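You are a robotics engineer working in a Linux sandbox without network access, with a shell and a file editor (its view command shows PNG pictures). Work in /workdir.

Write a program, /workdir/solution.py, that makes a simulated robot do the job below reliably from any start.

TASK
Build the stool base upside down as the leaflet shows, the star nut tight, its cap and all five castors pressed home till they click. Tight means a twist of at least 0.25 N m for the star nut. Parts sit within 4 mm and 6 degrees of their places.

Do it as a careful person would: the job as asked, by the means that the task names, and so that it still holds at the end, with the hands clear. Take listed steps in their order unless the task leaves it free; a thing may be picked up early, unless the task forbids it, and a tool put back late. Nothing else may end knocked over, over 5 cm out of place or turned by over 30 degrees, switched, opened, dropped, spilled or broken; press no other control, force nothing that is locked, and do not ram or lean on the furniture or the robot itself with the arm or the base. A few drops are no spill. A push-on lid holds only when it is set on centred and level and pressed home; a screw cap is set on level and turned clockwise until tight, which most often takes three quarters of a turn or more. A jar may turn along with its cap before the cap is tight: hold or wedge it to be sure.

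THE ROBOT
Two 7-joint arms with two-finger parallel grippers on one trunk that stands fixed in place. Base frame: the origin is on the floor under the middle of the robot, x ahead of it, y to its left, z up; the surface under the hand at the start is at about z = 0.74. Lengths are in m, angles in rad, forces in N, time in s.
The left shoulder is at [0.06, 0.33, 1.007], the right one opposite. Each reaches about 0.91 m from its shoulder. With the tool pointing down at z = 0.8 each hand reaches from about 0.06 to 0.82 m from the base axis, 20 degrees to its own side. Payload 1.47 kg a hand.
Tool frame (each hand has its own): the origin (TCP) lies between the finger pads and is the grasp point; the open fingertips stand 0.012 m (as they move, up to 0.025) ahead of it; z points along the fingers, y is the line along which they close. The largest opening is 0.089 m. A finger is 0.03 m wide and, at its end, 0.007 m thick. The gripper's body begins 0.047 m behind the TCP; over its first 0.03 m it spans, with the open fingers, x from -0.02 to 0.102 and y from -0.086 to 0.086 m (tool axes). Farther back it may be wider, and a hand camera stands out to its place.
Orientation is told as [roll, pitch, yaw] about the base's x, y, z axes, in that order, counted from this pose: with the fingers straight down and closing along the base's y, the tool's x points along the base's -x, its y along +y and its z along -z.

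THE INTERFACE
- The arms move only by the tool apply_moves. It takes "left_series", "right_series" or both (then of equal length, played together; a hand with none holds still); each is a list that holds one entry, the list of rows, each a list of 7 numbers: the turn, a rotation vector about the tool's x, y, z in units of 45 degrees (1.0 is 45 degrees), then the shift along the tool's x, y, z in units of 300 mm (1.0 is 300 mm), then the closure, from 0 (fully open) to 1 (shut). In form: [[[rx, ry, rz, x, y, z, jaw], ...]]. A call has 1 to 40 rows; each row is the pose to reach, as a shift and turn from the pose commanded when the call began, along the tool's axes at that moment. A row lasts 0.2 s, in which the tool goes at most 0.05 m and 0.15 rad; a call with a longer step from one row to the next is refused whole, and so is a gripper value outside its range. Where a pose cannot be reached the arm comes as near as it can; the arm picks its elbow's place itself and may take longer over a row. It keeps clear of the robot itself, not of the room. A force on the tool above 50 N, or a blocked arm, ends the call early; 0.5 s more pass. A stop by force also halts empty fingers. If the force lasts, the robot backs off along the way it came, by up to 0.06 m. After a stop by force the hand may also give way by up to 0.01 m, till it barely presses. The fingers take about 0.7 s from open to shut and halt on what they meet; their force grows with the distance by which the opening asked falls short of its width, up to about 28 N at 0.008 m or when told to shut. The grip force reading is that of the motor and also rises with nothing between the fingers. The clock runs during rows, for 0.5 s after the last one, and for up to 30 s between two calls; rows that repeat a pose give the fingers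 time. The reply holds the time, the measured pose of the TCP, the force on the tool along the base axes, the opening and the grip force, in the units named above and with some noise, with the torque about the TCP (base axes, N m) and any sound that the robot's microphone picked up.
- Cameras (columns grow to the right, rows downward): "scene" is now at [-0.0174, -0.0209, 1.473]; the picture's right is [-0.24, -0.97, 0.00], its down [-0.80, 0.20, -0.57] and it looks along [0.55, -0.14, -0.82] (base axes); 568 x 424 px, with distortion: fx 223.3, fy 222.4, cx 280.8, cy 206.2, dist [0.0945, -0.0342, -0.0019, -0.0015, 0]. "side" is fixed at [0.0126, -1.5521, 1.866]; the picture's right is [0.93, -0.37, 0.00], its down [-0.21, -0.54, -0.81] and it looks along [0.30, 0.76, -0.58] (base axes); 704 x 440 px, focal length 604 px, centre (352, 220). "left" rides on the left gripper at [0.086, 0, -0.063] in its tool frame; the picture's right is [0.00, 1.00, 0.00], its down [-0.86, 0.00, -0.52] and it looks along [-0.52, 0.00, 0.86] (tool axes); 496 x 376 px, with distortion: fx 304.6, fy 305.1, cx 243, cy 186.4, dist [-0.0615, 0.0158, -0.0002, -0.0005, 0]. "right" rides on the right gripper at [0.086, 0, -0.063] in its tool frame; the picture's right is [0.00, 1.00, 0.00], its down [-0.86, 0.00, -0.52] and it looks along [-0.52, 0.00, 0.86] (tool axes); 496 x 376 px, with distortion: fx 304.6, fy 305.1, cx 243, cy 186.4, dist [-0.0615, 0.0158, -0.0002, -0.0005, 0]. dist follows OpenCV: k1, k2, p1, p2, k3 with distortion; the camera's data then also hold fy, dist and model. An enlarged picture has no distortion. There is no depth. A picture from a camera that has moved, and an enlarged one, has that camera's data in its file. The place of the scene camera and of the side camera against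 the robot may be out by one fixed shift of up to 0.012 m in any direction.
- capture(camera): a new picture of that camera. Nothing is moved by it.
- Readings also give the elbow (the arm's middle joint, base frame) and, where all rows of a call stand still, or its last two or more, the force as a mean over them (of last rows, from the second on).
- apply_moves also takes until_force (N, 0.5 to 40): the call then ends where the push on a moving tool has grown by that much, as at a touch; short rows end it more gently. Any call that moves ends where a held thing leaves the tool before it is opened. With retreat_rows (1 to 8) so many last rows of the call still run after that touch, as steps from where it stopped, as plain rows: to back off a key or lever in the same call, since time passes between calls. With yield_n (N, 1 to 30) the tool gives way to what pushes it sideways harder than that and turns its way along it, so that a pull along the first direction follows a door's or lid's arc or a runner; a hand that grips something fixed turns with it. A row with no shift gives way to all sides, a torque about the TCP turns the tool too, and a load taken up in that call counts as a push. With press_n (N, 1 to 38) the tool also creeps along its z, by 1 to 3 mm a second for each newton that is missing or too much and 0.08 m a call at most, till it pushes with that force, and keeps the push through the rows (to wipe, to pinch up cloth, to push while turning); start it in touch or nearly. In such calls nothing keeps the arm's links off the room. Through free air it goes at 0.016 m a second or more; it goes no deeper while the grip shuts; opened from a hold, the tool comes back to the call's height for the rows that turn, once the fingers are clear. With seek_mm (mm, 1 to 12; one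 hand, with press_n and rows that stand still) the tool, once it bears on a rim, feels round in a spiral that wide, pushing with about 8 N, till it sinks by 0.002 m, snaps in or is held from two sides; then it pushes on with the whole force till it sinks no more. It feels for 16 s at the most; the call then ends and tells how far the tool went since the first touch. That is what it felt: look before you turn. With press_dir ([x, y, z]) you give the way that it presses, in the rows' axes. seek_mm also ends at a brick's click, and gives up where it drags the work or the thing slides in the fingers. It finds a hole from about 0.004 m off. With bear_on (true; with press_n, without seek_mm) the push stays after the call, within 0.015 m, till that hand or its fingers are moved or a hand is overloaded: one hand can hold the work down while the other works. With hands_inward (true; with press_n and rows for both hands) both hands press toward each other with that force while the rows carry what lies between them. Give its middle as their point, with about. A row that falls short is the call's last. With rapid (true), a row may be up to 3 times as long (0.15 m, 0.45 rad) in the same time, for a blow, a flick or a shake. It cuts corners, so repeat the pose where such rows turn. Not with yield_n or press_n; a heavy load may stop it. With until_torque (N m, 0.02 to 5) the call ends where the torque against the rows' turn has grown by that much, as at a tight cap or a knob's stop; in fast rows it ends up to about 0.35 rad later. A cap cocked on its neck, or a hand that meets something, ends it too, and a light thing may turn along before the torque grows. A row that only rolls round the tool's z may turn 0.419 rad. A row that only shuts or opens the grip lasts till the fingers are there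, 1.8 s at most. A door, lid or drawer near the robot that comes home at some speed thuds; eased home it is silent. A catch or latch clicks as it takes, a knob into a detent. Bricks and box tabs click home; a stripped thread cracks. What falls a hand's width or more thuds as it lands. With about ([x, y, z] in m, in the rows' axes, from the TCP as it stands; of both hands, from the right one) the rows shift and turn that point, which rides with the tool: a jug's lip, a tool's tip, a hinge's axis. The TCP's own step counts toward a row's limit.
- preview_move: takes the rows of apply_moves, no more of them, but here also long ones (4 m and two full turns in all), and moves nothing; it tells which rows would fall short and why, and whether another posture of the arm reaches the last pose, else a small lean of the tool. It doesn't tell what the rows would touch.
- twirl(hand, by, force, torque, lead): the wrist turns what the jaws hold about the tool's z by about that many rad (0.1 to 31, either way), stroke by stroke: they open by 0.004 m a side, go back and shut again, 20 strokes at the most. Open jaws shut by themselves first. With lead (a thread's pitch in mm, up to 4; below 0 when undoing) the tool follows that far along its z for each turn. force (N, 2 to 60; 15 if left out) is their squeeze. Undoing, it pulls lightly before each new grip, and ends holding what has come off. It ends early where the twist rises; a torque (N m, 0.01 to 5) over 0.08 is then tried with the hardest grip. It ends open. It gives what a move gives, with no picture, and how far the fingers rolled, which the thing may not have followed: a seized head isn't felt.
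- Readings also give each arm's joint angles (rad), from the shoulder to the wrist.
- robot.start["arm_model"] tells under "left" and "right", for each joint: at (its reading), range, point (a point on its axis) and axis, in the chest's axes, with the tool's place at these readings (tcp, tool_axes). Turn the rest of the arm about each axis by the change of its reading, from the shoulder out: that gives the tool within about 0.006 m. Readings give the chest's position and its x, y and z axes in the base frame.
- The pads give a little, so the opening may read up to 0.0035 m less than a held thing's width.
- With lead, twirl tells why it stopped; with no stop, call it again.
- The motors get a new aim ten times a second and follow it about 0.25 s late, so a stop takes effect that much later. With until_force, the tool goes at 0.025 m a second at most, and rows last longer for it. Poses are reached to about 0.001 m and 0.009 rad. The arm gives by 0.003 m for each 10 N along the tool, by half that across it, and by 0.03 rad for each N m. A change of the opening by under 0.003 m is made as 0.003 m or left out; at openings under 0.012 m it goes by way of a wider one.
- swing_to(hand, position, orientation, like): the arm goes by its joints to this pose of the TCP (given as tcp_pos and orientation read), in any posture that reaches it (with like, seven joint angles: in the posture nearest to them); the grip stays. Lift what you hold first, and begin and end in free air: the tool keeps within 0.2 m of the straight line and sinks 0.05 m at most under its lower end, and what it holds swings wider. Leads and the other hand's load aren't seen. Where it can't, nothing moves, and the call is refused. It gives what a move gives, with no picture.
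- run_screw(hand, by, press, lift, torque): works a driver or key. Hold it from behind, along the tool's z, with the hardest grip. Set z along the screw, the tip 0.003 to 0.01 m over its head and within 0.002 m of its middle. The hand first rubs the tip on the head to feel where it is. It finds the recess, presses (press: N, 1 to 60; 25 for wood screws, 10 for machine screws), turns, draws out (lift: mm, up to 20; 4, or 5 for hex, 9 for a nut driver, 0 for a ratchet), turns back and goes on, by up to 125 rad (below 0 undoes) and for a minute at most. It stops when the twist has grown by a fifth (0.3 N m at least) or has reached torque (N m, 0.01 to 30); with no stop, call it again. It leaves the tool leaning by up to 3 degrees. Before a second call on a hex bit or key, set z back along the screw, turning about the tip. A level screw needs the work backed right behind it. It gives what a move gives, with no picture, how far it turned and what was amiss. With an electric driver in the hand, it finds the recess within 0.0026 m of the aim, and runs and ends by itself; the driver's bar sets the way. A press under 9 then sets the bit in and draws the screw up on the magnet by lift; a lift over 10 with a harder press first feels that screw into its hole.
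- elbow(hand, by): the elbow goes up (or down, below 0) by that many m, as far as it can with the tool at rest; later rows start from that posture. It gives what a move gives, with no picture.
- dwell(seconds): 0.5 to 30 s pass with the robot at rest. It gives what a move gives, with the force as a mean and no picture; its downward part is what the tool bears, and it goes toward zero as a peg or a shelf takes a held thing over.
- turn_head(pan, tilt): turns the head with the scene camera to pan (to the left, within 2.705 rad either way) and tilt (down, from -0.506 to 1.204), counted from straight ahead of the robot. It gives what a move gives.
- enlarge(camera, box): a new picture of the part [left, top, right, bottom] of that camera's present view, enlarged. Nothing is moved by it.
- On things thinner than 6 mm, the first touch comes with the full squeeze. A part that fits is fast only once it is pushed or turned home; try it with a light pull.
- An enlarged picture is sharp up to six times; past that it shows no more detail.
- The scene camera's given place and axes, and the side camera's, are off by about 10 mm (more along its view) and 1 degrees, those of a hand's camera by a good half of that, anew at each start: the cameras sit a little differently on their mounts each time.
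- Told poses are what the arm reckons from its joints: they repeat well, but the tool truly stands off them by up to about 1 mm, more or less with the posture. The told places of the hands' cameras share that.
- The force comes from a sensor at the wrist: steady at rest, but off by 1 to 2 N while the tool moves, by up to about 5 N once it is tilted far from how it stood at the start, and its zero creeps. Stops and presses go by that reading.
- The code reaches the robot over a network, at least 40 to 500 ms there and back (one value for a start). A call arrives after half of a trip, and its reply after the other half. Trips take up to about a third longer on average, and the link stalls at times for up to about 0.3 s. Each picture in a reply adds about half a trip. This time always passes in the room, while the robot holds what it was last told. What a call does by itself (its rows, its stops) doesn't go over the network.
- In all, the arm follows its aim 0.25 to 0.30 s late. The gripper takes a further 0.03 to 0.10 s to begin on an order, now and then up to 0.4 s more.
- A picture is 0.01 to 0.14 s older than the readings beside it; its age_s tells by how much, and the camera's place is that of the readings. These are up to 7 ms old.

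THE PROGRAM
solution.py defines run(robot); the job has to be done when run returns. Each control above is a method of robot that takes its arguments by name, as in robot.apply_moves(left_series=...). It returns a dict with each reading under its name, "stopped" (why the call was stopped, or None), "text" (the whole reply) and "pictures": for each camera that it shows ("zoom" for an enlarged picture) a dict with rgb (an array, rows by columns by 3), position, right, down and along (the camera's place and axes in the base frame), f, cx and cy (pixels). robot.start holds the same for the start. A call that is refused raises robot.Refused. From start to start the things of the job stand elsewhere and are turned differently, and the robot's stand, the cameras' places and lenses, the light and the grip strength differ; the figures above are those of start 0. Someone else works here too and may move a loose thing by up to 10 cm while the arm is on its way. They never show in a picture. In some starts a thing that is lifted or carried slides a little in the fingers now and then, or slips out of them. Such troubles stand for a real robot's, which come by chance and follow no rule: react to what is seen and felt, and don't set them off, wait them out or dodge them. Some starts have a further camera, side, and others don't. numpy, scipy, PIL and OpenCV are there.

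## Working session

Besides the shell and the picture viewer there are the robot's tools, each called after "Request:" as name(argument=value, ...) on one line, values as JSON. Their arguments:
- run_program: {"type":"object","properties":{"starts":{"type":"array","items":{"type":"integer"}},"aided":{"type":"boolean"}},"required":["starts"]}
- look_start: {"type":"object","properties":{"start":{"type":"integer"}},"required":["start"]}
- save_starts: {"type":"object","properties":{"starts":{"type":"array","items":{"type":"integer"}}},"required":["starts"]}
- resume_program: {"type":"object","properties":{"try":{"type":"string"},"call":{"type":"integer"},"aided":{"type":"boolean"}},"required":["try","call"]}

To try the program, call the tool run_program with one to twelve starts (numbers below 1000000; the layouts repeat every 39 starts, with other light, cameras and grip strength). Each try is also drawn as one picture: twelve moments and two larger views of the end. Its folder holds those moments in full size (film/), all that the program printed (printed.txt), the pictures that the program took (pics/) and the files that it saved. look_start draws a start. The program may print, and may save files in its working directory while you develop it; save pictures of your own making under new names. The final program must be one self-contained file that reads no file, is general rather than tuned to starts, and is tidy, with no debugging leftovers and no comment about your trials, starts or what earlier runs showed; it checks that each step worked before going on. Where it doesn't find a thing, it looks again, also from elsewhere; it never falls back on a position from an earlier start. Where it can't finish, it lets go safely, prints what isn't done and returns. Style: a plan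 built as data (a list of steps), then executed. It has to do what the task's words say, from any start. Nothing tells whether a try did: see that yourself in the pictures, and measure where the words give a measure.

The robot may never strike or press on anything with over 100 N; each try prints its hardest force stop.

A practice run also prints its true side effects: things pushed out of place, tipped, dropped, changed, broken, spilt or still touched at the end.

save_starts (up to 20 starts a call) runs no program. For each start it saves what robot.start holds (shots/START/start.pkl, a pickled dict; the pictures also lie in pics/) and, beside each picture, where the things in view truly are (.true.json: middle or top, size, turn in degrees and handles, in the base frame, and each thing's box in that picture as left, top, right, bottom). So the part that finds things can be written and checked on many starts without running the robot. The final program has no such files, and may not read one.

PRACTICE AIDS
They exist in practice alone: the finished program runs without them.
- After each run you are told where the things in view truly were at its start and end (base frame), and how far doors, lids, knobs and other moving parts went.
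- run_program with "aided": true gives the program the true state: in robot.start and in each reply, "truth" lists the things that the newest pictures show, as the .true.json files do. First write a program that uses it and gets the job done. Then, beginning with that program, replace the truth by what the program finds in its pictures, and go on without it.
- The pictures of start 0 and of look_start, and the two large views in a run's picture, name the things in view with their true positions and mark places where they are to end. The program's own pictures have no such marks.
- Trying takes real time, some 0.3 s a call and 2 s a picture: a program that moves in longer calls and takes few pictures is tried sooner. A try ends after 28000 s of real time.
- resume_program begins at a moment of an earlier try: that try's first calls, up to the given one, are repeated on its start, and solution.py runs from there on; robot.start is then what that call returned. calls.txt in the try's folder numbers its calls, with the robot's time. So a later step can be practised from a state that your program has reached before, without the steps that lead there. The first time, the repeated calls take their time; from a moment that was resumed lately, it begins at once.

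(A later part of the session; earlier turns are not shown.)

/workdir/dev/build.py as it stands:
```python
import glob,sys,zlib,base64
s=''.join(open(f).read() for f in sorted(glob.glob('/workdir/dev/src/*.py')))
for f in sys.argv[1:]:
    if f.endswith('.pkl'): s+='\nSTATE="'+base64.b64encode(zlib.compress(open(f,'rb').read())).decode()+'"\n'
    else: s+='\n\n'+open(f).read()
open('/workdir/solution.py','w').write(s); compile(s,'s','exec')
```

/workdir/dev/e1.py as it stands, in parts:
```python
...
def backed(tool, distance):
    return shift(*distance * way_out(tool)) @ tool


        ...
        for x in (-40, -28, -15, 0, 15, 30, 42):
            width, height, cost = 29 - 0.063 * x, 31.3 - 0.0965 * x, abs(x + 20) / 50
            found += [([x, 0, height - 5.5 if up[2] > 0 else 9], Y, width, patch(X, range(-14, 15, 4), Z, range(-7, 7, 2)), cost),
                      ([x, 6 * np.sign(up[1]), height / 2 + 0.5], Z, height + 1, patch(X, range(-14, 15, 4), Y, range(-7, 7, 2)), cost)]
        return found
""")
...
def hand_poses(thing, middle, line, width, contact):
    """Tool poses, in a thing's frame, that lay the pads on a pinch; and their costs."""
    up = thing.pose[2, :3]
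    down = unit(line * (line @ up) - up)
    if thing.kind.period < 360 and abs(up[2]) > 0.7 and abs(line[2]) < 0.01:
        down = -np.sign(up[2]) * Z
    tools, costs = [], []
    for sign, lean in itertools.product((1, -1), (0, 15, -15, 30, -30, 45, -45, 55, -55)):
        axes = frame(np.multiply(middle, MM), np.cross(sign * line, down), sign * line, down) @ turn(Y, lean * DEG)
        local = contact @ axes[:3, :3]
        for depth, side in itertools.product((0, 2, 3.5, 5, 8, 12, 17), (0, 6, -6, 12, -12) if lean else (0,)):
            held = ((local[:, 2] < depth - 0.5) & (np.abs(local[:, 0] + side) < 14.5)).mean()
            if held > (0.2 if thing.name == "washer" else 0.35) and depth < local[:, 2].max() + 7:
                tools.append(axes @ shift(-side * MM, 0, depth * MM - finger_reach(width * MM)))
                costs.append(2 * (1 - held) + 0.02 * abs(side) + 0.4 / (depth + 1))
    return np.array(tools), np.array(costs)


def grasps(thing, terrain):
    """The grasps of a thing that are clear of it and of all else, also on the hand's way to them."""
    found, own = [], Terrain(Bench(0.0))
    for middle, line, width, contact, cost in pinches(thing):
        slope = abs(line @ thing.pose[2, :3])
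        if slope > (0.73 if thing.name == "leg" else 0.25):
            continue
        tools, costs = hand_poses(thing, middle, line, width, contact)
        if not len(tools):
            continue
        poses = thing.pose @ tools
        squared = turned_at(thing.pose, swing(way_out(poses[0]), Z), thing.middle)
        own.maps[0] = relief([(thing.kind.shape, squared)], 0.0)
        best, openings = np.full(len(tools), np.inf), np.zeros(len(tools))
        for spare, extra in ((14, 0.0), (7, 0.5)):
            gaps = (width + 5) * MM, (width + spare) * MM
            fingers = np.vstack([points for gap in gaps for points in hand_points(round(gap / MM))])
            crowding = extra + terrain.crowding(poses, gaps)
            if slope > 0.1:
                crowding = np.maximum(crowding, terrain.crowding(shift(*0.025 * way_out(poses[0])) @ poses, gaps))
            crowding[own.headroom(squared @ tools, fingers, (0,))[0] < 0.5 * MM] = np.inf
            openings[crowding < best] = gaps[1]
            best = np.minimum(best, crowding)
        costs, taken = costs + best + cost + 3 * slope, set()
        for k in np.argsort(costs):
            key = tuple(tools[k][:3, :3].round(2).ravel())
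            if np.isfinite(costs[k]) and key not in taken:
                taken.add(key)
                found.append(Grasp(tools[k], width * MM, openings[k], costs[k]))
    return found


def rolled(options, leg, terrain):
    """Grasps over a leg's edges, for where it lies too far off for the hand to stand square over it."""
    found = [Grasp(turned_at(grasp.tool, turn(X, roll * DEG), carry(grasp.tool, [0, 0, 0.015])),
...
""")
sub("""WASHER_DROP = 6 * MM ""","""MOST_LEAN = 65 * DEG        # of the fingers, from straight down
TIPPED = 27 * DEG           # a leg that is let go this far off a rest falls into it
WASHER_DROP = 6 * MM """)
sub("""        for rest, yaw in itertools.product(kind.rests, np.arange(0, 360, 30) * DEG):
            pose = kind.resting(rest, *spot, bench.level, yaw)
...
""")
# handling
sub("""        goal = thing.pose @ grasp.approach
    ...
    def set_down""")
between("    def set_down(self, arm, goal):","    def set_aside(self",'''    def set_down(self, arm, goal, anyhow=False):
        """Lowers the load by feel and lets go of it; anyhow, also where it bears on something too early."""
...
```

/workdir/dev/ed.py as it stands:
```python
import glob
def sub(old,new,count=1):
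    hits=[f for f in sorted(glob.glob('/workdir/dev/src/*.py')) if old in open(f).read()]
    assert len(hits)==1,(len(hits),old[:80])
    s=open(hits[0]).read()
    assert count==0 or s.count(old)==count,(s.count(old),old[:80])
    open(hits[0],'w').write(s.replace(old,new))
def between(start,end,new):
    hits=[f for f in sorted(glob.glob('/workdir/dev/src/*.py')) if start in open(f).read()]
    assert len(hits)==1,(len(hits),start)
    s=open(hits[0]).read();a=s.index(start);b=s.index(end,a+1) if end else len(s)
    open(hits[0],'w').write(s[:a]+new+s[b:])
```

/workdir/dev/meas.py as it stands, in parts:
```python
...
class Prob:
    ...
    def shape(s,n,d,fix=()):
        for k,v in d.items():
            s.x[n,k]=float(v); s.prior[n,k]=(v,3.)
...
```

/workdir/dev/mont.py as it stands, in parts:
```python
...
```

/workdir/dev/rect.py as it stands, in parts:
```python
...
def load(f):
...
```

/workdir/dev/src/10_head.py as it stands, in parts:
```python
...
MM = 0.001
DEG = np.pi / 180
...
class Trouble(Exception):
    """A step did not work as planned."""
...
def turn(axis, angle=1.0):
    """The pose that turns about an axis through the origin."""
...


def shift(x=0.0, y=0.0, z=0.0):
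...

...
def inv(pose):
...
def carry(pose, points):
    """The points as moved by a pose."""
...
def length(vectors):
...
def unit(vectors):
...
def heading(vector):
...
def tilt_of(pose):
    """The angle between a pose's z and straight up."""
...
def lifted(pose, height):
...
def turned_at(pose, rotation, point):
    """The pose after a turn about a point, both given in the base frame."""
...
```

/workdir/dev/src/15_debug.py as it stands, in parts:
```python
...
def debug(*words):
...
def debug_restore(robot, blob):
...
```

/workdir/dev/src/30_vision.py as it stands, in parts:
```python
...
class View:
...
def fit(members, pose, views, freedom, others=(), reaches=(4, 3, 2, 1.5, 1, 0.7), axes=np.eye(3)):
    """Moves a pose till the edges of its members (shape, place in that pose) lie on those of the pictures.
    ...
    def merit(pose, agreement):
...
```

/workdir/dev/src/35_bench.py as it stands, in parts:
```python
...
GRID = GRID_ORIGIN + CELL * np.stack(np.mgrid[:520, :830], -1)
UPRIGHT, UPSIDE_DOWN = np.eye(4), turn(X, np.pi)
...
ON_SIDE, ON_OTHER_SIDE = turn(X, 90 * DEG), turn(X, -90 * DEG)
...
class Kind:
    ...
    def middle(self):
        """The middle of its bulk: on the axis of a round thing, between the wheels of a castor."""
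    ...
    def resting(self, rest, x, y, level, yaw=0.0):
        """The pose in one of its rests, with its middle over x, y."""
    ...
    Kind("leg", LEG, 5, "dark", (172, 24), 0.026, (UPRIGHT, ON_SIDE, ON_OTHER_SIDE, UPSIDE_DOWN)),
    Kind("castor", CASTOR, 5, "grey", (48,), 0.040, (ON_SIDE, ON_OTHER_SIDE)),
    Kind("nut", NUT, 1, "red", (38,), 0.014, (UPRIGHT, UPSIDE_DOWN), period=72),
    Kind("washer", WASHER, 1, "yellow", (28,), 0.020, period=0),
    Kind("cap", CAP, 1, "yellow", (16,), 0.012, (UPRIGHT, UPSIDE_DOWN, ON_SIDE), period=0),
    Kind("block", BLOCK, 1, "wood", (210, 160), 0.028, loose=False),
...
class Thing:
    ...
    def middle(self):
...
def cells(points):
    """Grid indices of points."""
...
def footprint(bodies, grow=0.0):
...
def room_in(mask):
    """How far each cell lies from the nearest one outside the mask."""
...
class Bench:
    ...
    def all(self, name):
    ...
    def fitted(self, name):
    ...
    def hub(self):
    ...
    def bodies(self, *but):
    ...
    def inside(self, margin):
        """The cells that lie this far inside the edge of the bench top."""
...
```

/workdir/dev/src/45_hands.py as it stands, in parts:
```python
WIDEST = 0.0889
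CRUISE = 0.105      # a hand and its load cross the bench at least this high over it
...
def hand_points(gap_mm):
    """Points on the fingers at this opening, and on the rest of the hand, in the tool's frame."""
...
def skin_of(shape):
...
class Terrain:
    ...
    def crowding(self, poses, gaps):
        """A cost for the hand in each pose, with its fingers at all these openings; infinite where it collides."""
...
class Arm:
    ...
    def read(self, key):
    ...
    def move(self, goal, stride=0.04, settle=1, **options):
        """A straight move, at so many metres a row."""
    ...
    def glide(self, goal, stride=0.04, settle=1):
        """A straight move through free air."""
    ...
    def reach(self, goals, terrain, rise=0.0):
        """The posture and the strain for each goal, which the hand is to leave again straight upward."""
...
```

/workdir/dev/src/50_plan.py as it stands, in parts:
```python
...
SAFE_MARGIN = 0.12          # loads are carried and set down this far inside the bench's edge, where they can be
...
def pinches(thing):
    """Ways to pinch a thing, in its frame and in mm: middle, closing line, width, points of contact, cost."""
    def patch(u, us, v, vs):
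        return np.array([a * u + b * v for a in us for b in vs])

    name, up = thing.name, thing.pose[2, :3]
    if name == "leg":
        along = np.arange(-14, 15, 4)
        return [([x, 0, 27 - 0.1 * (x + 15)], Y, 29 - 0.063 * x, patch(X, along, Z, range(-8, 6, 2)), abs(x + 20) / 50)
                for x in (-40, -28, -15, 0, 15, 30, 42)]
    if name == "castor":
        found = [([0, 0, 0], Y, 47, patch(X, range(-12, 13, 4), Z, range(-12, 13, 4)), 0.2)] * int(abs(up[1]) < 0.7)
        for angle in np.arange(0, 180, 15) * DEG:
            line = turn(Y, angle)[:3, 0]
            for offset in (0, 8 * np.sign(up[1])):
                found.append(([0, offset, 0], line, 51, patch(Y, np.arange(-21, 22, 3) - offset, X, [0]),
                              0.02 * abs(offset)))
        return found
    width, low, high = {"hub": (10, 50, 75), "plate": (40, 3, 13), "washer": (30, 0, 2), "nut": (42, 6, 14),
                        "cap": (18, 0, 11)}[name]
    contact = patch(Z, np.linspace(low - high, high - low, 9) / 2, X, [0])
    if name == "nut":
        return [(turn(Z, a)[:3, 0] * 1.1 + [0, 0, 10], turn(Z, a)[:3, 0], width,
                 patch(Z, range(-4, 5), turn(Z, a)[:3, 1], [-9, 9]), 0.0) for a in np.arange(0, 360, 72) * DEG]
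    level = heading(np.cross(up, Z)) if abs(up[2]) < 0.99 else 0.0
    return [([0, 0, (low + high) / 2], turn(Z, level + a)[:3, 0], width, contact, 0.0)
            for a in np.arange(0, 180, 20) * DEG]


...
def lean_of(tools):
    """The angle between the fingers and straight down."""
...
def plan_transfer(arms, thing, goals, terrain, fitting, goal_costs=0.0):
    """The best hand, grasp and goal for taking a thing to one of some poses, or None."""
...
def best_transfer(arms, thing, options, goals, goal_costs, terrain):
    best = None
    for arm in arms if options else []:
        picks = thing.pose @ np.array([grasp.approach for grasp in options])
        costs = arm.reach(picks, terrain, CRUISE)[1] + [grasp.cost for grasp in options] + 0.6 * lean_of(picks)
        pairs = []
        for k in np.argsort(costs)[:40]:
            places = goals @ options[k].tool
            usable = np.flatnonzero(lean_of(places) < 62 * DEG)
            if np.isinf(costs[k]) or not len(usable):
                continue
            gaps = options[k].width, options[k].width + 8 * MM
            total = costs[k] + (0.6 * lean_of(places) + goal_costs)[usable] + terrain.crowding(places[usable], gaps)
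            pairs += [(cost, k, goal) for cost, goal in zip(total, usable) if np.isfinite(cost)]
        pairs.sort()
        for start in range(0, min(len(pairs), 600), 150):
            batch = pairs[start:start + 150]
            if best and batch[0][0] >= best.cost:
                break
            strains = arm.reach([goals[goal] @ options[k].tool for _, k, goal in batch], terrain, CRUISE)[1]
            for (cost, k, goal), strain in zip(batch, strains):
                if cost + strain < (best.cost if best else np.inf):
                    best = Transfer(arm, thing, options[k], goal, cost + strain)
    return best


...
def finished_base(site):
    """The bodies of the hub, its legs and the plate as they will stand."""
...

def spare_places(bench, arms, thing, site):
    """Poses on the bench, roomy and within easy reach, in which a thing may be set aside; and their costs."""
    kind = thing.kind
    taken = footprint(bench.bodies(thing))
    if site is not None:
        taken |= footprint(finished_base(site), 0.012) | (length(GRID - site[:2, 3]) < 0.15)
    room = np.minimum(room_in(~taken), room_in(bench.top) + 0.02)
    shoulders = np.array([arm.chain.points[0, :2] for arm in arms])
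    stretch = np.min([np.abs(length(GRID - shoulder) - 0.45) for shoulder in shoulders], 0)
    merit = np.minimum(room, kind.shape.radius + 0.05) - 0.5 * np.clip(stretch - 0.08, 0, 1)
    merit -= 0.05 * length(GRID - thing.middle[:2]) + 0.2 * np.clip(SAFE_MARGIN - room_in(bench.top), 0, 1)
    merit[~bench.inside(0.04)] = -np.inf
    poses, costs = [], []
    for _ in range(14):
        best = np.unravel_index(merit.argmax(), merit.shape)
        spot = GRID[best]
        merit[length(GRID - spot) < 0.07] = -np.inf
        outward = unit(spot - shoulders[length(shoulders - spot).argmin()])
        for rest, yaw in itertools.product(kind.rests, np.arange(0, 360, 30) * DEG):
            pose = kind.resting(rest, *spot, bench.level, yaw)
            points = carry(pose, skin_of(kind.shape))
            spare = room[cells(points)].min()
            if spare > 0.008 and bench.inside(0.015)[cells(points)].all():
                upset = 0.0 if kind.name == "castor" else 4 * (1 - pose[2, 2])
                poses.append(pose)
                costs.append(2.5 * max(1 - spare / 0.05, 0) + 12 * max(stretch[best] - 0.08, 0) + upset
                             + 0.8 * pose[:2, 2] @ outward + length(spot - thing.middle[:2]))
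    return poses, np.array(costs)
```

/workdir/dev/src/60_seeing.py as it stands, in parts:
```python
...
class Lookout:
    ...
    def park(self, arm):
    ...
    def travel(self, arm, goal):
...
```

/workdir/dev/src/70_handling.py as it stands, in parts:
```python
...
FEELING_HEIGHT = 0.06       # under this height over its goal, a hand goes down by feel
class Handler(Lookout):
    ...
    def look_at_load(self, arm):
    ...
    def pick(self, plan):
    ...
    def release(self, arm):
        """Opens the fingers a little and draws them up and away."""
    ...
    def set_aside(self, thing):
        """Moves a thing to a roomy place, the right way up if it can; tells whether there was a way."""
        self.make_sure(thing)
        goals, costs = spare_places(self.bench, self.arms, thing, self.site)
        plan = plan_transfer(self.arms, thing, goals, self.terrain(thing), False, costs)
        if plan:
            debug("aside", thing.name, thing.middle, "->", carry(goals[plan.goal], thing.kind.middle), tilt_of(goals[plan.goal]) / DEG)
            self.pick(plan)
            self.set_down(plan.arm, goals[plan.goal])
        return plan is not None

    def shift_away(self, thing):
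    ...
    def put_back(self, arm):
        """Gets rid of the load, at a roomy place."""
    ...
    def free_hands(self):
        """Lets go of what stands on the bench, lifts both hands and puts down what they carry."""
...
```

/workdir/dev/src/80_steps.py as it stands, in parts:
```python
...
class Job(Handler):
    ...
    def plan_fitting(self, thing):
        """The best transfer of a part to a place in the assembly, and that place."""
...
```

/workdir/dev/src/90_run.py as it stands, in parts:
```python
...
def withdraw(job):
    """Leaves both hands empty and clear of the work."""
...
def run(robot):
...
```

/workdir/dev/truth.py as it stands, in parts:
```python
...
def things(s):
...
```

```bash
cd /workdir/dev; python3 - <<'EOF'
s=open('e1.py').read()
s=s[:s.index('between("    def set_down(self, arm, goal):"')]
s=s.replace('''            width, height, cost = 29 - 0.063 * x, 31.3 - 0.0965 * x, abs(x + 20) / 50
            found += [([x, 0, height - 5.5 if up[2] > 0 else 9], Y, width, patch(X, range(-14, 15, 4), Z, range(-7, 7, 2)), cost),
                      ([x, 6 * np.sign(up[1]), height / 2 + 0.5], Z, height + 1, patch(X, range(-14, 15, 4), Y, range(-7, 7, 2)), cost)]
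''','''            width, height, cost, along = 29 - 0.063 * x, 31.3 - 0.0965 * x, abs(x + 20) / 50, range(-14, 15, 4)
            found += [([x, 0, height - 5.8 if up[2] > 0 else 7], Y, width, patch(X, along, Z, range(-8, 6, 2)), cost),
                      ([x, 11 * np.sign(up[1]), height / 2], Z, height, patch(X, along, Y, range(-3, 4)), cost)]
''')
s=s.replace(" and abs(line[2]) < 0.01:",":").replace('if slope > (0.73 if thing.name == "leg" else 0.25):','if slope > 0.73:')
s=s.replace("MOST_LEAN = 65 * DEG        # of the fingers, from straight down\nTIPPED = 27 * DEG           # a leg that is let go this far off a rest falls into it\n","MOST_LEAN = 62 * DEG        # of the fingers, from straight down\n")
a=s.index('sub("""        for rest, yaw in itertools.product(kind.rests'); b=s.index('# handling')
s=s[:a]+'''between("    poses, costs = [], []\\n    for _ in range(14):",None,\'\'\'    rests = [(rest, 0.0, 0.0) for rest in kind.rests] + [(shift(*-thing.pose[:3, 3]) @ thing.pose, 5 * MM, 6.0)]
    if tilt_of(thing.pose) > 45 * DEG:
        rests += [(turn(X, sign * angle * DEG), 6 * MM, 0.0) for angle in kind.tipping for sign in (1, -1)]
    poses, costs = [], []
    for _ in range(14):
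        best = np.unravel_index(merit.argmax(), merit.shape)
        spot = GRID[best]
        merit[length(GRID - spot) < 0.07] = -np.inf
        outward = unit(spot - shoulders[length(shoulders - spot).argmin()])
        for (rest, lift, cost), yaw in itertools.product(rests, np.arange(0, 360, 30) * DEG):
            pose = kind.resting(rest, *spot, bench.level + lift, yaw)
            under = cells(carry(pose, skin_of(kind.shape)))
            if room[under].min() > 0.008 and on_top[under].all():
                upset = 0.0 if kind.name == "castor" else 4 * (1 - pose[2, 2])
                poses.append(pose)
                costs.append(cost + upset + 2.5 * max(1 - room[under].min() / 0.05, 0) + 12 * max(stretch[best] - 0.08, 0)
                             + 0.8 * pose[:2, 2] @ outward + length(spot - thing.middle[:2]))
    return poses, np.array(costs)


\'\'\')
sub("    merit[~bench.inside(0.04)] = -np.inf\\n","    merit[~bench.inside(0.04)] = -np.inf\\n    on_top = bench.inside(0.015)\\n")
sub("""    loose: bool = True      # one of the job's parts, which the hands may move
""","""    tipping: tuple = ()     # turned this many degrees about its x and let go, it falls the better way up
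    loose: bool = True      # one of the job's parts, which the hands may move
""")
sub("(UPRIGHT, ON_SIDE, ON_OTHER_SIDE, UPSIDE_DOWN)),","(UPRIGHT, ON_SIDE, ON_OTHER_SIDE, UPSIDE_DOWN), tipping=(31, 121)),")
sub("(UPRIGHT, UPSIDE_DOWN), period=72),","(UPRIGHT, UPSIDE_DOWN), period=72, tipping=(72,)),")
'''+s[b:]
s+='''
between("    def release(self, arm):","    def set_aside(self",\'\'\'    def release(self, arm):
        """Opens the fingers a little, the lower one staying where it is, and draws them away."""
        line = arm.pose[:3, 1]
        arm.load, arm.jaw = None, max(0.0, 1 - (arm.gap + 9 * MM) / WIDEST)
        arm.move(shift(*4.5 * MM * line * line[2]) @ arm.pose if abs(line[2]) > 0.2 else arm.pose, settle=1 + 2 * int(abs(line[2]) > 0.2))
        arm.glide(backed(arm.pose, 0.05), 0.015, 0)

    def set_down(self, arm, goal, anyhow=False):
        """Lowers the load by feel and lets go of it; anyhow, also where it bears on something too early."""
        thing = arm.load
        goal = lifted(goal, self.bench.level - carry(goal, thing.kind.shape.corners)[:, 2].min())
        self.travel(arm, lifted(goal @ inv(arm.hold), FEELING_HEIGHT))
        with suppress(Trouble):
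            self.look_at_load(arm)
        tool = goal @ inv(arm.hold)
        arm.move(lifted(tool, FEELING_HEIGHT - 0.01), 0.01, 0)
        if not arm.move(lifted(tool, 0.008), 0.005, 0, until_force=4)["stopped"]:
            arm.move(lifted(tool, -0.003), 0.0015, until_force=3)
        if arm.pose[2, 3] - tool[2, 3] > 0.012 and not anyhow:
            self.bench.things.append(Thing(thing.kind, goal))
            raise Trouble(f"the {thing.name} met something on its way down")
        thing.pose, thing.sure = goal, False
        self.release(arm)

\'\'\')
between("    def put_back(self, arm):","    def free_hands(self",\'\'\'    def put_back(self, arm):
        """Gets rid of the load, at a roomy place."""
        goals, costs = spare_places(self.bench, self.arms, arm.load, self.site)
        tools, terrain = shift(z=0.008) @ np.reshape(goals, (-1, 4, 4)) @ inv(arm.hold), self.terrain()
        usable = np.flatnonzero(lean_of(tools) < MOST_LEAN + 3 * DEG)
        if len(usable):
            costs = (costs + lean_of(tools))[usable] + terrain.crowding(tools[usable], (arm.gap, arm.gap + 9 * MM))
            costs += arm.reach(tools[usable], terrain, CRUISE)[1]
        if not len(usable) or np.isinf(costs.min()):
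            raise Trouble(f"there is no room to put down the {arm.load.name}")
        self.set_down(arm, goals[usable[costs.argmin()]], anyhow=True)

\'\'\')
sub("""                arm.move(lifted(arm.pose, 0.06), 0.01)
""","""                arm.move((lifted if arm.load else backed)(arm.pose, 0.06), 0.01)
""")
sub("import itertools\\n","import itertools\\nfrom contextlib import suppress\\n")
between("            for x, z, angle in itertools.product((-5, 0, 5)","        pose, agreement = max(fits",\'\'\'            slips = [([x * MM, 0, z * MM], Y * angle) for x in (-5, 0, 5) for z in (0, 5, 10) for angle in (-12, 0, 12)]
            slips += [([0, 0, 0], X * angle) for angle in (-24, -17, -10, 10, 17, 24)]
            for step, angles in slips:
                slid = shift(*axes @ step) @ turned_at(thing.pose, turn(axes @ angles, DEG), carry(view.tool, 0.01 * Z))
                pose, agreement = fit(members, slid, [view], freedom, others, axes=axes)
                fits.append((pose, agreement - 0.08))
\'\'\')
sub("""        except Trouble as trouble:
            print(f"{step.title}: {trouble}")
            debug("TROUBLE", step.title, trouble)
""","""        except SETBACKS as trouble:
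            print(f"{step.title}: {trouble}")
            debug("TROUBLE", step.title, trouble, "" if isinstance(trouble, Trouble) else __import__("traceback").format_exc())
""")
sub("MOST_TROUBLES = 5 ","SETBACKS = (Trouble, ValueError, IndexError, cv2.error)     # the last three come of pictures that show too little\\nMOST_TROUBLES = 5 ")
between("def withdraw(job):","def run(robot):",\'\'\'def withdraw(job):
    """Leaves both hands empty and clear of the work; a load that finds no place is let down where it is."""
    for attempt in range(4):
        try:
            for arm in job.arms:
                if arm.load and attempt > 1:
                    arm.move(lifted(arm.pose, job.bench.level - arm.pose[2, 3]), 0.01, until_force=4)
                    job.release(arm)
            job.free_hands()
            for arm in job.arms:
                job.park(arm)
            return
        except SETBACKS as trouble:
            print(f"withdrawing: {trouble}")


\'\'\')
'''
open('e1.py','w').write(s)
EOF
python3 e1.py && python3 build.py && ls ../runs/015_start44/s*.pkl ../runs/015_start42/s*.pkl ../runs/015_start45/s*.pkl ../runs/015_start50/s*.pkl | xargs -n1 basename | tr '\n' ' '; grep -h TROUBLE ../runs/015_start4[245]/log.txt | cut -c1-150
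```

```text
s0039_set_the_hub_wher.pkl s0062_set_the_hub_wher.pkl s0085_drop_the_five_le.pkl s0085_set_the_hub_wher.pkl s0105_drop_the_five_le.pkl s0105_leg_done.pkl s0131_drop_the_five_le.pkl s0131_leg_done.pkl s0167_drop_the_five_le.pkl s0191_drop_the_five_le.pkl s0191_leg_done.pkl s0225_drop_the_five_le.pkl s0254_drop_the_five_le.pkl s0283_drop_the_five_le.pkl s0312_drop_the_five_le.pkl s0341_drop_the_five_le.pkl s0348_end.pkl s0039_set_the_hub_wher.pkl s0063_set_the_hub_wher.pkl s0086_drop_the_five_le.pkl s0086_set_the_hub_wher.pkl s0132_set_the_hub_wher.pkl s0138_drop_the_five_le.pkl s0174_drop_the_five_le.pkl s0174_leg_done.pkl s0204_drop_the_five_le.pkl s0204_leg_done.pkl s0233_drop_the_five_le.pkl s0233_leg_done.pkl s0256_drop_the_five_le.pkl s0256_leg_done.pkl s0289_drop_the_five_le.pkl s0308_drop_the_five_le.pkl s0332_drop_the_five_le.pkl s0362_drop_the_five_le.pkl s0381_drop_the_five_le.pkl s0381_end.pkl s0046_set_the_hub_wher.pkl s0072_set_the_hub_wher.pkl s0095_drop_the_five_le.pkl s0095_set_the_hub_wher.pkl s0117_drop_the_five_le.pkl s0117_leg_done.pkl s0142_drop_the_five_le.pkl s0142_leg_done.pkl s0168_drop_the_five_le.pkl s0168_leg_done.pkl s0193_drop_the_five_le.pkl s0193_leg_done.pkl s0229_drop_the_five_le.pkl s0264_drop_the_five_le.pkl s0299_drop_the_five_le.pkl s0335_drop_the_five_le.pkl s0371_drop_the_five_le.pkl s0378_end.pkl s0047_set_the_hub_wher.pkl s0071_set_the_hub_wher.pkl s0097_drop_the_five_le.pkl s0097_set_the_hub_wher.pkl s0119_drop_the_five_le.pkl s0119_leg_done.pkl s0143_drop_the_five_le.pkl s0143_leg_done.pkl s0170_drop_the_five_le.pkl s0170_leg_done.pkl s0209_drop_the_five_le.pkl s0230_drop_the_five_le.pkl s0230_leg_done.pkl s0255_leg_done.pkl s0255_press_the_five_c.pkl s0321_press_the_five_c.pkl s0346_end.pkl TROUBLE drop the five legs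 into the hub the leg slipped out of the fingers
TROUBLE drop the five legs into the hub the fingers did not close on the leg
TROUBLE drop the five legs into the hub the fingers did not close on the leg
TROUBLE drop the five legs into the hub the fingers did not close on the leg
TROUBLE drop the five legs into the hub the fingers did not close on the leg
TROUBLE drop the five legs into the hub the fingers did not close on the leg
TROUBLE drop the five legs into the hub the fingers did not close on the leg
TROUBLE drop the five legs into the hub the leg slipped out of the fingers
TROUBLE drop the five legs into the hub there is no way to take hold of the leg
TROUBLE drop the five legs into the hub there is no way to take hold of the leg
TROUBLE drop the five legs into the hub there is no way to take hold of the leg
TROUBLE drop the five legs into the hub there is no way to take hold of the leg
TROUBLE drop the five legs into the hub there is no way to take hold of the leg
TROUBLE drop the five legs into the hub there is no way to take hold of the leg
TROUBLE drop the five legs into the hub the fingers did not close on the leg
TROUBLE drop the five legs into the hub the fingers did not close on the leg
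TROUBLE drop the five legs into the hub the fingers did not close on the leg
TROUBLE drop the five legs into the hub the fingers did not close on the leg
TROUBLE drop the five legs into the hub the fingers did not close on the leg
TROUBLE drop the five legs into the hub the fingers did not close on the leg
```

```bash
cd /workdir/dev; python3 - <<'EOF'
from ed import *
sub("""        arm.move(shift(*4.5 * MM * line * line[2]) @ arm.pose if abs(line[2]) > 0.2 else arm.pose, settle=1 + 2 * int(abs(line[2]) > 0.2))
""","""        arm.move(shift(*4.5 * MM * line * line[2]) @ arm.pose, settle=2)
""")
EOF
cat > t_side.py <<'EOF'
from dv import *
np.set_printoptions(precision=3,suppress=True,linewidth=200)
def load(run,tag):
    return debug_restore(None,pickle.load(open(sorted(glob.glob(f'/workdir/runs/{run}/s*{tag}*.pkl'))[-1],'rb')))
def tell(plan,goal):
    if not plan: print('   none');return
    pk=plan.thing.pose@plan.grasp.tool; pl=goal@plan.grasp.tool
    print('  ',plan.arm.name,'cost',round(plan.cost,2),'pick lean',round(lean_of(pk)/DEG),'slope',round(pk[2,1],2),'place lean',round(lean_of(pl)/DEG),'slope',round(pl[2,1],2),'tilt',round(tilt_of(goal)/DEG),'at',goal[:3,3],'tcp in thing',plan.grasp.tool[:3,3]*1000,'w',round(plan.grasp.width*1000,1))
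def aside(job,t):
    t0=time.time();goals,costs=spare_places(job.bench,job.arms,t,job.site)
    plan=plan_transfer(job.arms,t,goals,job.terrain(t),False,costs);print(' aside',len(goals),round(time.time()-t0,1),'s');tell(plan,plan and goals[plan.goal]);return plan,goals
if __name__=='__main__':
  for run in ('015_start44','015_start42','015_start45'):
    job=load(run,'end');b=job.bench
    for t in b.things:
        if t.name=='leg' and t.free:
            print(run,t.middle,round(tilt_of(t.pose)/DEG));t0=time.time();r=job.plan_fitting(t);print(round(time.time()-t0,1),'s');aside(job,t)
EOF
python3 t_side.py
```

```text
015_start44 [0.589 0.128 0.755] 90
plan leg [0.589  0.128  0.7553] None
1.8 s
 aside 966 4.5 s
   left cost 1.21 pick lean 0 slope 0.0 place lean 59 slope 0.86 tilt 31 at [0.44  0.362 0.752] tcp in thing [-15.003  27.503  16.374] w 32.7
015_start42 [0.852 0.425 0.759] 0
plan leg [0.852  0.425  0.7589] None
1.2 s
 aside 197 2.2 s
   left cost 3.82 pick lean 23 slope 0.29 place lean 23 slope 0.29 tilt 0 at [0.444 0.336 0.74 ] tcp in thing [-29.975   4.236  34.937] w 33.1
015_start42 [0.58  0.378 0.756] 90
plan leg [0.5801 0.3776 0.7559] None
1.2 s
 aside 602 2.3 s
   left cost 1.03 pick lean 0 slope 0.0 place lean 59 slope 0.86 tilt 31 at [0.488 0.382 0.753] tcp in thing [-15.004 -27.503  16.374] w 32.7
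015_start45 [0.88  0.291 0.758] 0
plan leg [0.8805 0.2907 0.7581] None
1.1 s
 aside 476 1.7 s
   left cost 5.79 pick lean 24 slope 0.41 place lean 24 slope 0.41 tilt 0 at [0.56  0.422 0.739] tcp in thing [15.     6.101 35.525] w 31.4
```

```bash
cd /workdir/dev; cat > t_side2.py <<'EOF'
from t_side import *
for run in ('015_start50','015_start39','015_start48'):
    f=sorted(glob.glob(f'/workdir/runs/{run}/s*leg_done.pkl'))[-1]
    job=debug_restore(None,pickle.load(open(f,'rb')));b=job.bench
    print(run,len(b.fitted('leg')))
    for t in b.all('castor'):
        t0=time.time();r=job.plan_fitting(t)
        if r: tell(r[0],b.hub.pose@r[1])
        else: aside(job,t)
job=load('015_start44','end');b=job.bench
t=[t for t in b.things if t.name=='leg' and t.free][0];x,y=t.middle[:2]
t.pose=t.kind.resting(UPSIDE_DOWN,x,y,b.level,heading(t.pose[:3,0]));print('upside-down leg');aside(job,t)
for name in ('nut','cap'):
    t=b.all(name)[0];x,y=t.middle[:2]
    t.pose=t.kind.resting(UPSIDE_DOWN,x,y,b.level,0.3);print('upside-down',name);plan,goals=aside(job,t)
    if name=='cap':
        t.pose=goals[plan.goal];aside(job,t);r=job.plan_fitting(t)
        if r: tell(r[0],b.hub.pose@r[1])
EOF
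python3 t_side2.py
```

```text
015_start50 5
plan castor [ 0.3702 -0.2001  0.7636] 2.65
   right cost 2.65 pick lean 45 slope -0.0 place lean 45 slope 0.0 tilt 0 at [ 0.55  -0.227  0.803] tcp in thing [ 0.    -3.866  3.865] w 51.0
plan castor [ 0.3791 -0.5169  0.7633] 3.619
   right cost 3.62 pick lean 45 slope -0.0 place lean 47 slope -0.26 tilt 0 at [ 0.345 -0.123  0.803] tcp in thing [-1.    -3.866  3.734] w 51.0
plan castor [ 0.6508 -0.4483  0.7633] 3.082
   right cost 3.08 pick lean 45 slope 0.0 place lean 45 slope 0.0 tilt 0 at [ 0.329 -0.138  0.803] tcp in thing [  0.    -16.593   8.109] w 51.0
plan castor [ 0.5512 -0.5237  0.7635] 3.959
   right cost 3.96 pick lean 45 slope -0.0 place lean 45 slope 0.0 tilt 0 at [ 0.55  -0.227  0.803] tcp in thing [  0.    -12.351  -4.62 ] w 51.0
plan castor [ 0.5157 -0.4161  0.7941] 3.479
   right cost 3.48 pick lean 40 slope 0.64 place lean 0 slope -0.0 tilt 0 at [ 0.528 -0.228  0.803] tcp in thing [ 0.    -8.021 17.467] w 51.0
015_start39 5
plan castor [ 0.3723 -0.3313  0.7629] 2.592
   left cost 2.59 pick lean 45 slope -0.0 place lean 45 slope -0.0 tilt 0 at [0.333 0.06  0.803] tcp in thing [ 0.    -3.865  3.866] w 51.0
plan castor [ 0.5921 -0.6157  0.763 ] 2.481
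   right cost 2.48 pick lean 45 slope -0.0 place lean 45 slope 0.0 tilt 0 at [ 0.413 -0.168  0.803] tcp in thing [ 0.    -3.865  3.866] w 51.0
plan castor [ 0.3861 -0.6406  0.7628] 2.252
   right cost 2.25 pick lean 45 slope 0.0 place lean 45 slope 0.0 tilt 0 at [ 0.413 -0.168  0.803] tcp in thing [ 0.    -3.865  3.866] w 51.0
plan castor [ 0.5223 -0.1921  0.7629] 2.411
   right cost 2.41 pick lean 45 slope -0.0 place lean 45 slope 0.0 tilt 0 at [ 0.413 -0.168  0.803] tcp in thing [ 0.    -3.865  3.866] w 51.0
plan castor [ 0.614  -0.3248  0.7636] 3.657
   right cost 3.66 pick lean 45 slope 0.0 place lean 47 slope -0.26 tilt 0 at [ 0.413 -0.168  0.803] tcp in thing [-1.    -3.866  3.734] w 51.0
015_start48 5
plan castor [ 0.3717 -0.4906  0.7635] 2.377
   right cost 2.38 pick lean 45 slope -0.0 place lean 45 slope -0.0 tilt 0 at [ 0.325 -0.12   0.803] tcp in thing [ 0.    -3.866  3.865] w 51.0
plan castor [ 0.7026 -0.3622  0.7634] 3.567
   right cost 3.57 pick lean 55 slope 0.0 place lean 38 slope 0.26 tilt 0 at [ 0.331 -0.118  0.803] tcp in thing [  2.813 -14.933  10.497] w 51.0
plan castor [ 0.5011 -0.5074  0.7634] 2.385
   right cost 2.38 pick lean 45 slope 0.0 place lean 45 slope -0.0 tilt 0 at [ 0.325 -0.12   0.803] tcp in thing [ 0.    -7.401  7.401] w 51.0
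plan castor [ 0.4599 -0.1843  0.7631] 3.22
   left cost 3.22 pick lean 45 slope 0.0 place lean 45 slope -0.0 tilt 0 at [0.528 0.186 0.803] tcp in thing [ 0.    -7.401  7.401] w 51.0
plan castor [ 0.587  -0.2916  0.7637] 3.569
   right cost 3.57 pick lean 55 slope 0.0 place lean 35 slope 0.0 tilt 0 at [ 0.335 -0.114  0.803] tcp in thing [  0.    -28.708   8.656] w 51.0
upside-down leg
 aside 974 5.6 s
   left cost 6.42 pick lean 0 slope 0.0 place lean 59 slope 0.86 tilt 121 at [0.446 0.362 0.778] tcp in thing [-15.      0.     -9.675] w 29.9
upside-down nut
 aside 840 1.5 s
   left cost 16.04 pick lean 15 slope 0.0 place lean 15 slope 0.0 tilt 180 at [0.582 0.422 0.758] tcp in thing [ -5.488   2.94  -12.868] w 42.0
upside-down cap
 aside 672 3.3 s
   left cost 8.4 pick lean 0 slope -0.0 place lean 0 slope -0.0 tilt 180 at [0.576 0.45  0.751] tcp in thing [  0.    0.  -14.5] w 18.0
 aside 672 2.8 s
   left cost 8.29 pick lean 0 slope -0.0 place lean 0 slope -0.0 tilt 180 at [0.576 0.45  0.751] tcp in thing [  0.    0.  -14.5] w 18.0
plan cap [0.576  0.45   0.7453] None
```

```bash
cd /workdir/dev; cat > e2.py <<'EOF'
from ed import *
sub("""    tipping: tuple = ()     # turned this many degrees about its x and let go, it falls the better way up
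""","""    tilts: tuple = (0,)     # it is let go at one of these angles about its x, best first, and falls into a rest
""")
sub("tipping=(31, 121)","tilts=(0, 31, 90, 121)")
sub("tipping=(72,)","tilts=(0, 72)")
sub("(ON_SIDE, ON_OTHER_SIDE)),","(ON_SIDE, ON_OTHER_SIDE), tilts=(90,)),")
sub("(UPRIGHT, UPSIDE_DOWN, ON_SIDE), period=0),","(UPRIGHT, UPSIDE_DOWN, ON_SIDE), period=0, tilts=(0, 25, 90)),")
between("def spare_places(bench",None,'''def spare_places(bench, arms, thing, site):
    """Roomy poses within easy reach in which a thing may be set aside, and their costs: the best way up first."""
    kind = thing.kind
    taken = footprint(bench.bodies(thing))
    if site is not None:
        taken |= footprint(finished_base(site), 0.012) | (length(GRID - site[:2, 3]) < 0.15)
    on_top = room_in(bench.top)
    room = np.minimum(room_in(~taken), on_top + 0.02) * (on_top > 0.015)
    shoulders = np.array([arm.chain.points[0, :2] for arm in arms])
    stretch = np.clip(np.min([np.abs(length(GRID - shoulder) - 0.45) for shoulder in shoulders], 0) - 0.08, 0, 1)
    merit = np.minimum(room, kind.shape.radius + 0.05) - 0.5 * stretch - 0.05 * length(GRID - thing.middle[:2])
    merit -= 0.2 * np.clip(SAFE_MARGIN - on_top, 0, 1) + (on_top < 0.04)
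    spots = []
    for _ in range(14):
        spots.append(np.unravel_index(merit.argmax(), merit.shape))
        merit[length(GRID - GRID[spots[-1]]) < 0.07] = -np.inf
    spins = np.arange(0, 360 if kind.period else 180, kind.period or 20) * DEG
    ways = [[turn(X, sign * tilt * DEG) @ turn(Z, spin) for sign in (1, -1) for spin in spins] if tilt else [UPRIGHT]
            for tilt in kind.tilts]
    for rests in ways + [[thing.pose]]:
        poses, costs = [], []
        for spot, rest, yaw in itertools.product(spots, rests, np.arange(0, 360, 30) * DEG):
            pose = kind.resting(rest, *GRID[spot], bench.level + SHORT_DROP * (rest is not UPRIGHT), yaw)
            spare = room[cells(carry(pose, skin_of(kind.shape)))].min()
            if spare > 0.008:
                outward = unit(GRID[spot] - shoulders[length(shoulders - GRID[spot]).argmin()])
                poses.append(pose)
                costs.append(2.5 * max(1 - spare / 0.05, 0) + 12 * stretch[spot] + 0.8 * pose[:2, 2] @ outward
                             + length(GRID[spot] - thing.middle[:2]))
        if poses:
            yield np.array(poses), np.array(costs)


''')
sub("WASHER_DROP = 6 * MM ","SHORT_DROP = 6 * MM         # a thing that is set down tilted may fall this far, as the fingers meet the bench first\nWASHER_DROP = 6 * MM ")
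sub("""        goals, costs = spare_places(self.bench, self.arms, thing, self.site)
        plan = plan_transfer(self.arms, thing, goals, self.terrain(thing), False, costs)
        if plan:
            debug("aside", thing.name, thing.middle, "->", carry(goals[plan.goal], thing.kind.middle), tilt_of(goals[plan.goal]) / DEG)
            self.pick(plan)
            self.set_down(plan.arm, goals[plan.goal])
        return plan is not None
""","""        for goals, costs in spare_places(self.bench, self.arms, thing, self.site):
            plan = plan_transfer(self.arms, thing, goals, self.terrain(thing), False, costs)
            if plan:
                debug("aside", thing.name, thing.middle, "->", carry(goals[plan.goal], thing.kind.middle), tilt_of(goals[plan.goal]) / DEG)
                self.pick(plan)
                self.set_down(plan.arm, goals[plan.goal])
                return True
        return False
""")
between("    def put_back(self, arm):","    def free_hands(self",'''    def put_back(self, arm):
        """Gets rid of the load, at a roomy place."""
        terrain = self.terrain()
        for goals, costs in spare_places(self.bench, self.arms, arm.load, self.site):
            tools = shift(z=SHORT_DROP) @ goals @ inv(arm.hold)
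            usable = np.flatnonzero(lean_of(tools) < MOST_LEAN)[:600]
            if len(usable):
                costs = (costs + lean_of(tools))[usable] + terrain.crowding(tools[usable], (arm.gap, arm.gap + 9 * MM))
                costs += arm.reach(tools[usable], terrain, CRUISE)[1]
                if np.isfinite(costs.min()):
                    return self.set_down(arm, goals[usable[costs.argmin()]], anyhow=True)
        raise Trouble(f"there is no room to put down the {arm.load.name}")

''')
sub("""        for k in np.argsort(costs)[:40]:
            places = goals @ options[k].tool
            usable = np.flatnonzero(lean_of(places) < MOST_LEAN)
            if np.isinf(costs[k]) or not len(usable):
                continue
            gaps = options[k].width, options[k].width + 8 * MM
            total = costs[k] + (0.6 * lean_of(places) + goal_costs)[usable] + terrain.crowding(places[usable], gaps)
            pairs += [(cost, k, goal) for cost, goal in zip(total, usable) if np.isfinite(cost)]
""","""        for k in np.argsort(costs):
            if np.isinf(costs[k]) or len({pair[1] for pair in pairs}) == 40:
                break
            places = goals @ options[k].tool
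            usable = np.flatnonzero(lean_of(places) < MOST_LEAN)[:300]
            if len(usable):
                gaps = options[k].width, options[k].width + 8 * MM
                total = costs[k] + (0.6 * lean_of(places) + goal_costs)[usable] + terrain.crowding(places[usable], gaps)
                pairs += [(cost, k, goal) for cost, goal in zip(total, usable) if np.isfinite(cost)]
""")
sub('''    """Tool poses, in a thing's frame, that lay the pads on a pinch; and their costs."""''','''    """Tool poses, in a thing's frame, that lay the pads on a pinch; their costs, and which are much alike."""''')
sub("    tools, costs = [], []\n    for sign, lean","    tools, costs, sorts = [], [], []\n    for sign, lean")
sub("for depth, side in itertools.product((0, 2, 3.5, 5, 8, 12, 17),","for depth, side in itertools.product((-1, 0, 2, 3.5, 5, 8, 12, 17),")
sub("""                costs.append(2 * (1 - held) + 0.02 * abs(side) + 0.4 / (depth + 1))
    return np.array(tools), np.array(costs)
""","""                costs.append(2 * (1 - held) + 0.02 * abs(side) + 0.4 / (max(depth, 0) + 1))
                sorts.append((sign, lean, side * (thing.name in ("nut", "cap"))))
    return np.array(tools), np.array(costs), sorts
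""")
sub("tools, costs = hand_poses(","tools, costs, sorts = hand_poses(")
sub("""            key = tuple(tools[k][:3, :3].round(2).ravel())
            if np.isfinite(costs[k]) and key not in taken:
                taken.add(key)
""","""            if np.isfinite(costs[k]) and sorts[k] not in taken:
                taken.add(sorts[k])
""")
sub('"cap": (18, 0, 11)}','"cap": (18, 0, 8.7)}')
EOF
python3 e2.py; python3 - <<'EOF'
s=open('t_side.py').read()
a=s.index('def aside');b=s.index("if __name__")
s=s[:a]+'''def aside(job,t):
    t0=time.time()
    for goals,costs in spare_places(job.bench,job.arms,t,job.site):
        plan=plan_transfer(job.arms,t,goals,job.terrain(t),False,costs);print(' aside',len(goals),round(time.time()-t0,1),'s');tell(plan,plan and goals[plan.goal])
        if plan: return plan,goals
'''+s[b:]
open('t_side.py','w').write(s)
s=open('t_side2.py').read()
s=s[:s.index('for run in')]+s[s.index("job=load('015_start44'"):]
s=s.replace("t=b.all(name)[0];x,y=t.middle[:2]","t=b.all(name)[0];x,y=(0.45,0.36) if name=='nut' else (0.6,0.42)").replace("t.pose=goals[plan.goal];aside(job,t)","t.pose=lifted(goals[plan.goal],-0.006);aside(job,t);t.pose=t.kind.resting(UPRIGHT,x,y,b.level,0.3)")
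open('t_side2.py','w').write(s)
EOF
python3 t_side.py; python3 t_side2.py
```

```text
015_start44 [0.589 0.128 0.755] 90
plan leg [0.589  0.128  0.7553] None
2.3 s
 aside 113 2.7 s
   none
 aside 211 5.4 s
   left cost 0.64 pick lean 0 slope 0.0 place lean 59 slope 0.86 tilt 31 at [0.44  0.362 0.752] tcp in thing [-15.003  27.503  16.374] w 32.7
015_start42 [0.852 0.425 0.759] 0
plan leg [0.852  0.425  0.7589] None
1.4 s
 aside 43 2.2 s
   left cost 3.82 pick lean 23 slope 0.29 place lean 23 slope 0.29 tilt 0 at [0.444 0.336 0.74 ] tcp in thing [-29.975   4.236  34.937] w 33.1
015_start42 [0.58  0.378 0.756] 90
plan leg [0.5801 0.3776 0.7559] None
1.4 s
 aside 69 2.1 s
   none
 aside 132 3.8 s
   left cost 0.46 pick lean 0 slope 0.0 place lean 59 slope 0.86 tilt 31 at [0.488 0.382 0.753] tcp in thing [-15.004 -27.503  16.374] w 32.7
015_start45 [0.88  0.291 0.758] 0
plan leg [0.8805 0.2907 0.7581] None
1.3 s
 aside 96 2.0 s
   left cost 5.79 pick lean 24 slope 0.41 place lean 24 slope 0.41 tilt 0 at [0.56  0.422 0.739] tcp in thing [15.     6.101 35.525] w 31.4
upside-down leg
 aside 113 3.7 s
   none
 aside 211 6.0 s
   none
 aside 214 8.4 s
   none
 aside 209 11.6 s
   left cost 0.36 pick lean 0 slope 0.0 place lean 59 slope 0.86 tilt 121 at [0.446 0.362 0.778] tcp in thing [-15.      0.     -9.675] w 29.9
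upside-down nut
 aside 168 1.2 s
   none
 aside 1680 2.2 s
   none
 aside 168 3.6 s
   left cost 0.53 pick lean 0 slope 0.0 place lean 0 slope 0.0 tilt 180 at [0.45  0.36  0.759] tcp in thing [  1.1     0.    -10.175] w 42.0
upside-down cap
 aside 168 1.8 s
   none
 aside 3024 3.4 s
   none
 aside 3024 8.6 s
   none
 aside 168 11.1 s
   left cost 0.09 pick lean 0 slope -0.0 place lean 0 slope -0.0 tilt 180 at [0.582 0.42  0.757] tcp in thing [  0.     0.   -15.65] w 18.0
 aside 168 1.7 s
   none
 aside 3024 3.4 s
   none
 aside 3024 8.4 s
   none
 aside 168 10.6 s
   left cost 0.07 pick lean 0 slope -0.0 place lean 0 slope -0.0 tilt 180 at [0.582 0.42  0.757] tcp in thing [  0.     0.   -15.65] w 18.0
plan cap [0.6    0.42   0.7453] 1.385
   left cost 1.38 pick lean 0 slope 0.0 place lean 0 slope -0.0 tilt 0 at [0.485 0.054 0.809] tcp in thing [ 0.    0.   25.85] w 18.0
```

```bash
cd /workdir/dev; cat > t_side3.py <<'EOF'
from t_side import *
job=load('015_start44','end');b=job.bench
for name,tier in (('cap',2),('nut',1)):
    t=b.all(name)[0];x,y=(0.45,0.36) if name=='nut' else (0.6,0.42)
    t.pose=t.kind.resting(UPSIDE_DOWN,x,y,b.level,0.0);ter=job.terrain(t)
    G=grasps(t,ter);goals=list(spare_places(b,job.arms,t,job.site))[tier][0]
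    for g in G:
        if g.tool[0,1]<0.999: continue
        pl=goals@g.tool;k=np.flatnonzero((np.abs(pl[:,2,1])<0.01))
        k=k[lean_of(pl[k]).argmin()]
        f,r=hand_points(round(g.width/MM))
        print(name,round(lean_of(t.pose@g.tool)/DEG),(g.tool[:3,3]*1000).round(1),round(g.cost,2),'place',round(lean_of(pl[k])/DEG),'fingers',round((carry(pl[k],f)[:,2].min()-b.level)*1000,1),'rest',round((carry(pl[k],r)[:,2].min()-b.level)*1000,1))
EOF
python3 t_side3.py
```

```text
cap 0 [  0.    0.  -15.6] 0.07 place 90 fingers 0.0 rest -91.0
cap 15 [  0.    6.4 -18.1] 0.31 place 75 fingers -12.4 rest -22.4
cap 30 [  0.   -0.4 -19. ] 0.31 place 60 fingers -10.9 rest -46.2
cap 30 [  0.    0.4 -19. ] 0.31 place 60 fingers -10.9 rest 7.7
cap 15 [  0.   -6.4 -18.1] 0.31 place 75 fingers -12.4 rest -77.8
cap 45 [  0.    5.7 -18.3] 0.53 place 45 fingers -7.6 rest -10.5
cap 15 [  0.   -0.2 -18. ] 0.65 place 75 fingers -6.2 rest -71.6
cap 15 [  0.    0.2 -18. ] 0.65 place 75 fingers -6.2 rest -16.2
cap 55 [  0.    9.5 -17. ] 0.75 place 35 fingers -4.6 rest 14.5
cap 15 [  0.    6.  -17.9] 0.8 place 75 fingers -0.0 rest -65.4
cap 15 [  0.   -6.  -17.9] 0.8 place 75 fingers -0.0 rest -10.1
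cap 30 [  0.   -6.3 -18.6] 0.92 place 60 fingers -4.2 rest 14.4
cap 30 [  0.    6.3 -18.6] 0.92 place 60 fingers -4.2 rest -39.5
cap 15 [  0.  -12.3 -18.2] 1.63 place 75 fingers 6.3 rest -3.7
cap 15 [  0.   12.3 -18.2] 1.63 place 75 fingers 6.3 rest -59.1
cap 45 [  0.   13.4 -17.6] 1.63 place 45 fingers 0.2 rest -2.7
cap 15 [  0.   18.1 -16.7] 1.75 place 75 fingers 12.1 rest -53.3
cap 15 [  0.  -18.1 -16.7] 1.75 place 75 fingers 12.1 rest 2.1
nut 0 [  1.1   0.  -10.2] 0.53 place 108 fingers 2.1 rest -109.7
nut 15 [  1.1   6.1 -12.9] 1.51 place 93 fingers 10.8 rest -84.3
nut 15 [  1.1  -6.1 -12.9] 1.51 place 93 fingers 10.8 rest -32.6
```

```bash
cd /workdir/dev; cat > e3.py <<'EOF'
from ed import *
sub(", period=72, tilts=(0, 72)),",", period=72),")
sub("SHORT_DROP = 6 * MM ","SHORT_DROP = 7 * MM ")
sub("""        for depth, side in itertools.product((-1, 0, 2, 3.5, 5, 8, 12, 17), (0, 6, -6, 12, -12) if lean else (0,)):
""","""        for depth, side in itertools.product((0, 1, 2, 3.5, 5, 8, 12, 17), (0, 6, -6, 9, -9, 12, -12) if lean else (0,)):
""")
sub("0.4 / (max(depth, 0) + 1))","0.4 / (depth + 1))")
sub("""sorts.append((sign, lean, side * (thing.name in ("nut", "cap"))))""","""sorts.append((sign, lean, depth, side) if thing.name == "cap" and up[2] < 0.7 else (sign, lean))""")
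EOF
python3 e3.py;  python3 t_side2.py | tail -12
```

```text
 aside 168 3.2 s
   none
 aside 3024 6.5 s
   none
 aside 3024 27.4 s
   left cost 1.54 pick lean 55 slope 0.0 place lean 35 slope -0.0 tilt 90 at [0.519 0.441 0.755] tcp in thing [-14.277  -2.517 -16.788] w 18.0
 aside 168 2.8 s
   none
 aside 3024 7.2 s
   left cost 0.63 pick lean 15 slope -0.0 place lean 50 slope -0.0 tilt 25 at [0.516 0.437 0.75 ] tcp in thing [-20.452  -3.606   9.915] w 18.0
plan cap [0.6    0.42   0.7453] 1.385
   left cost 1.38 pick lean 0 slope 0.0 place lean 0 slope -0.0 tilt 0 at [0.485 0.054 0.809] tcp in thing [ 0.    0.   25.85] w 18.0
```

```bash
cd /workdir/dev; python3 build.py
```

```text
(no output)
```

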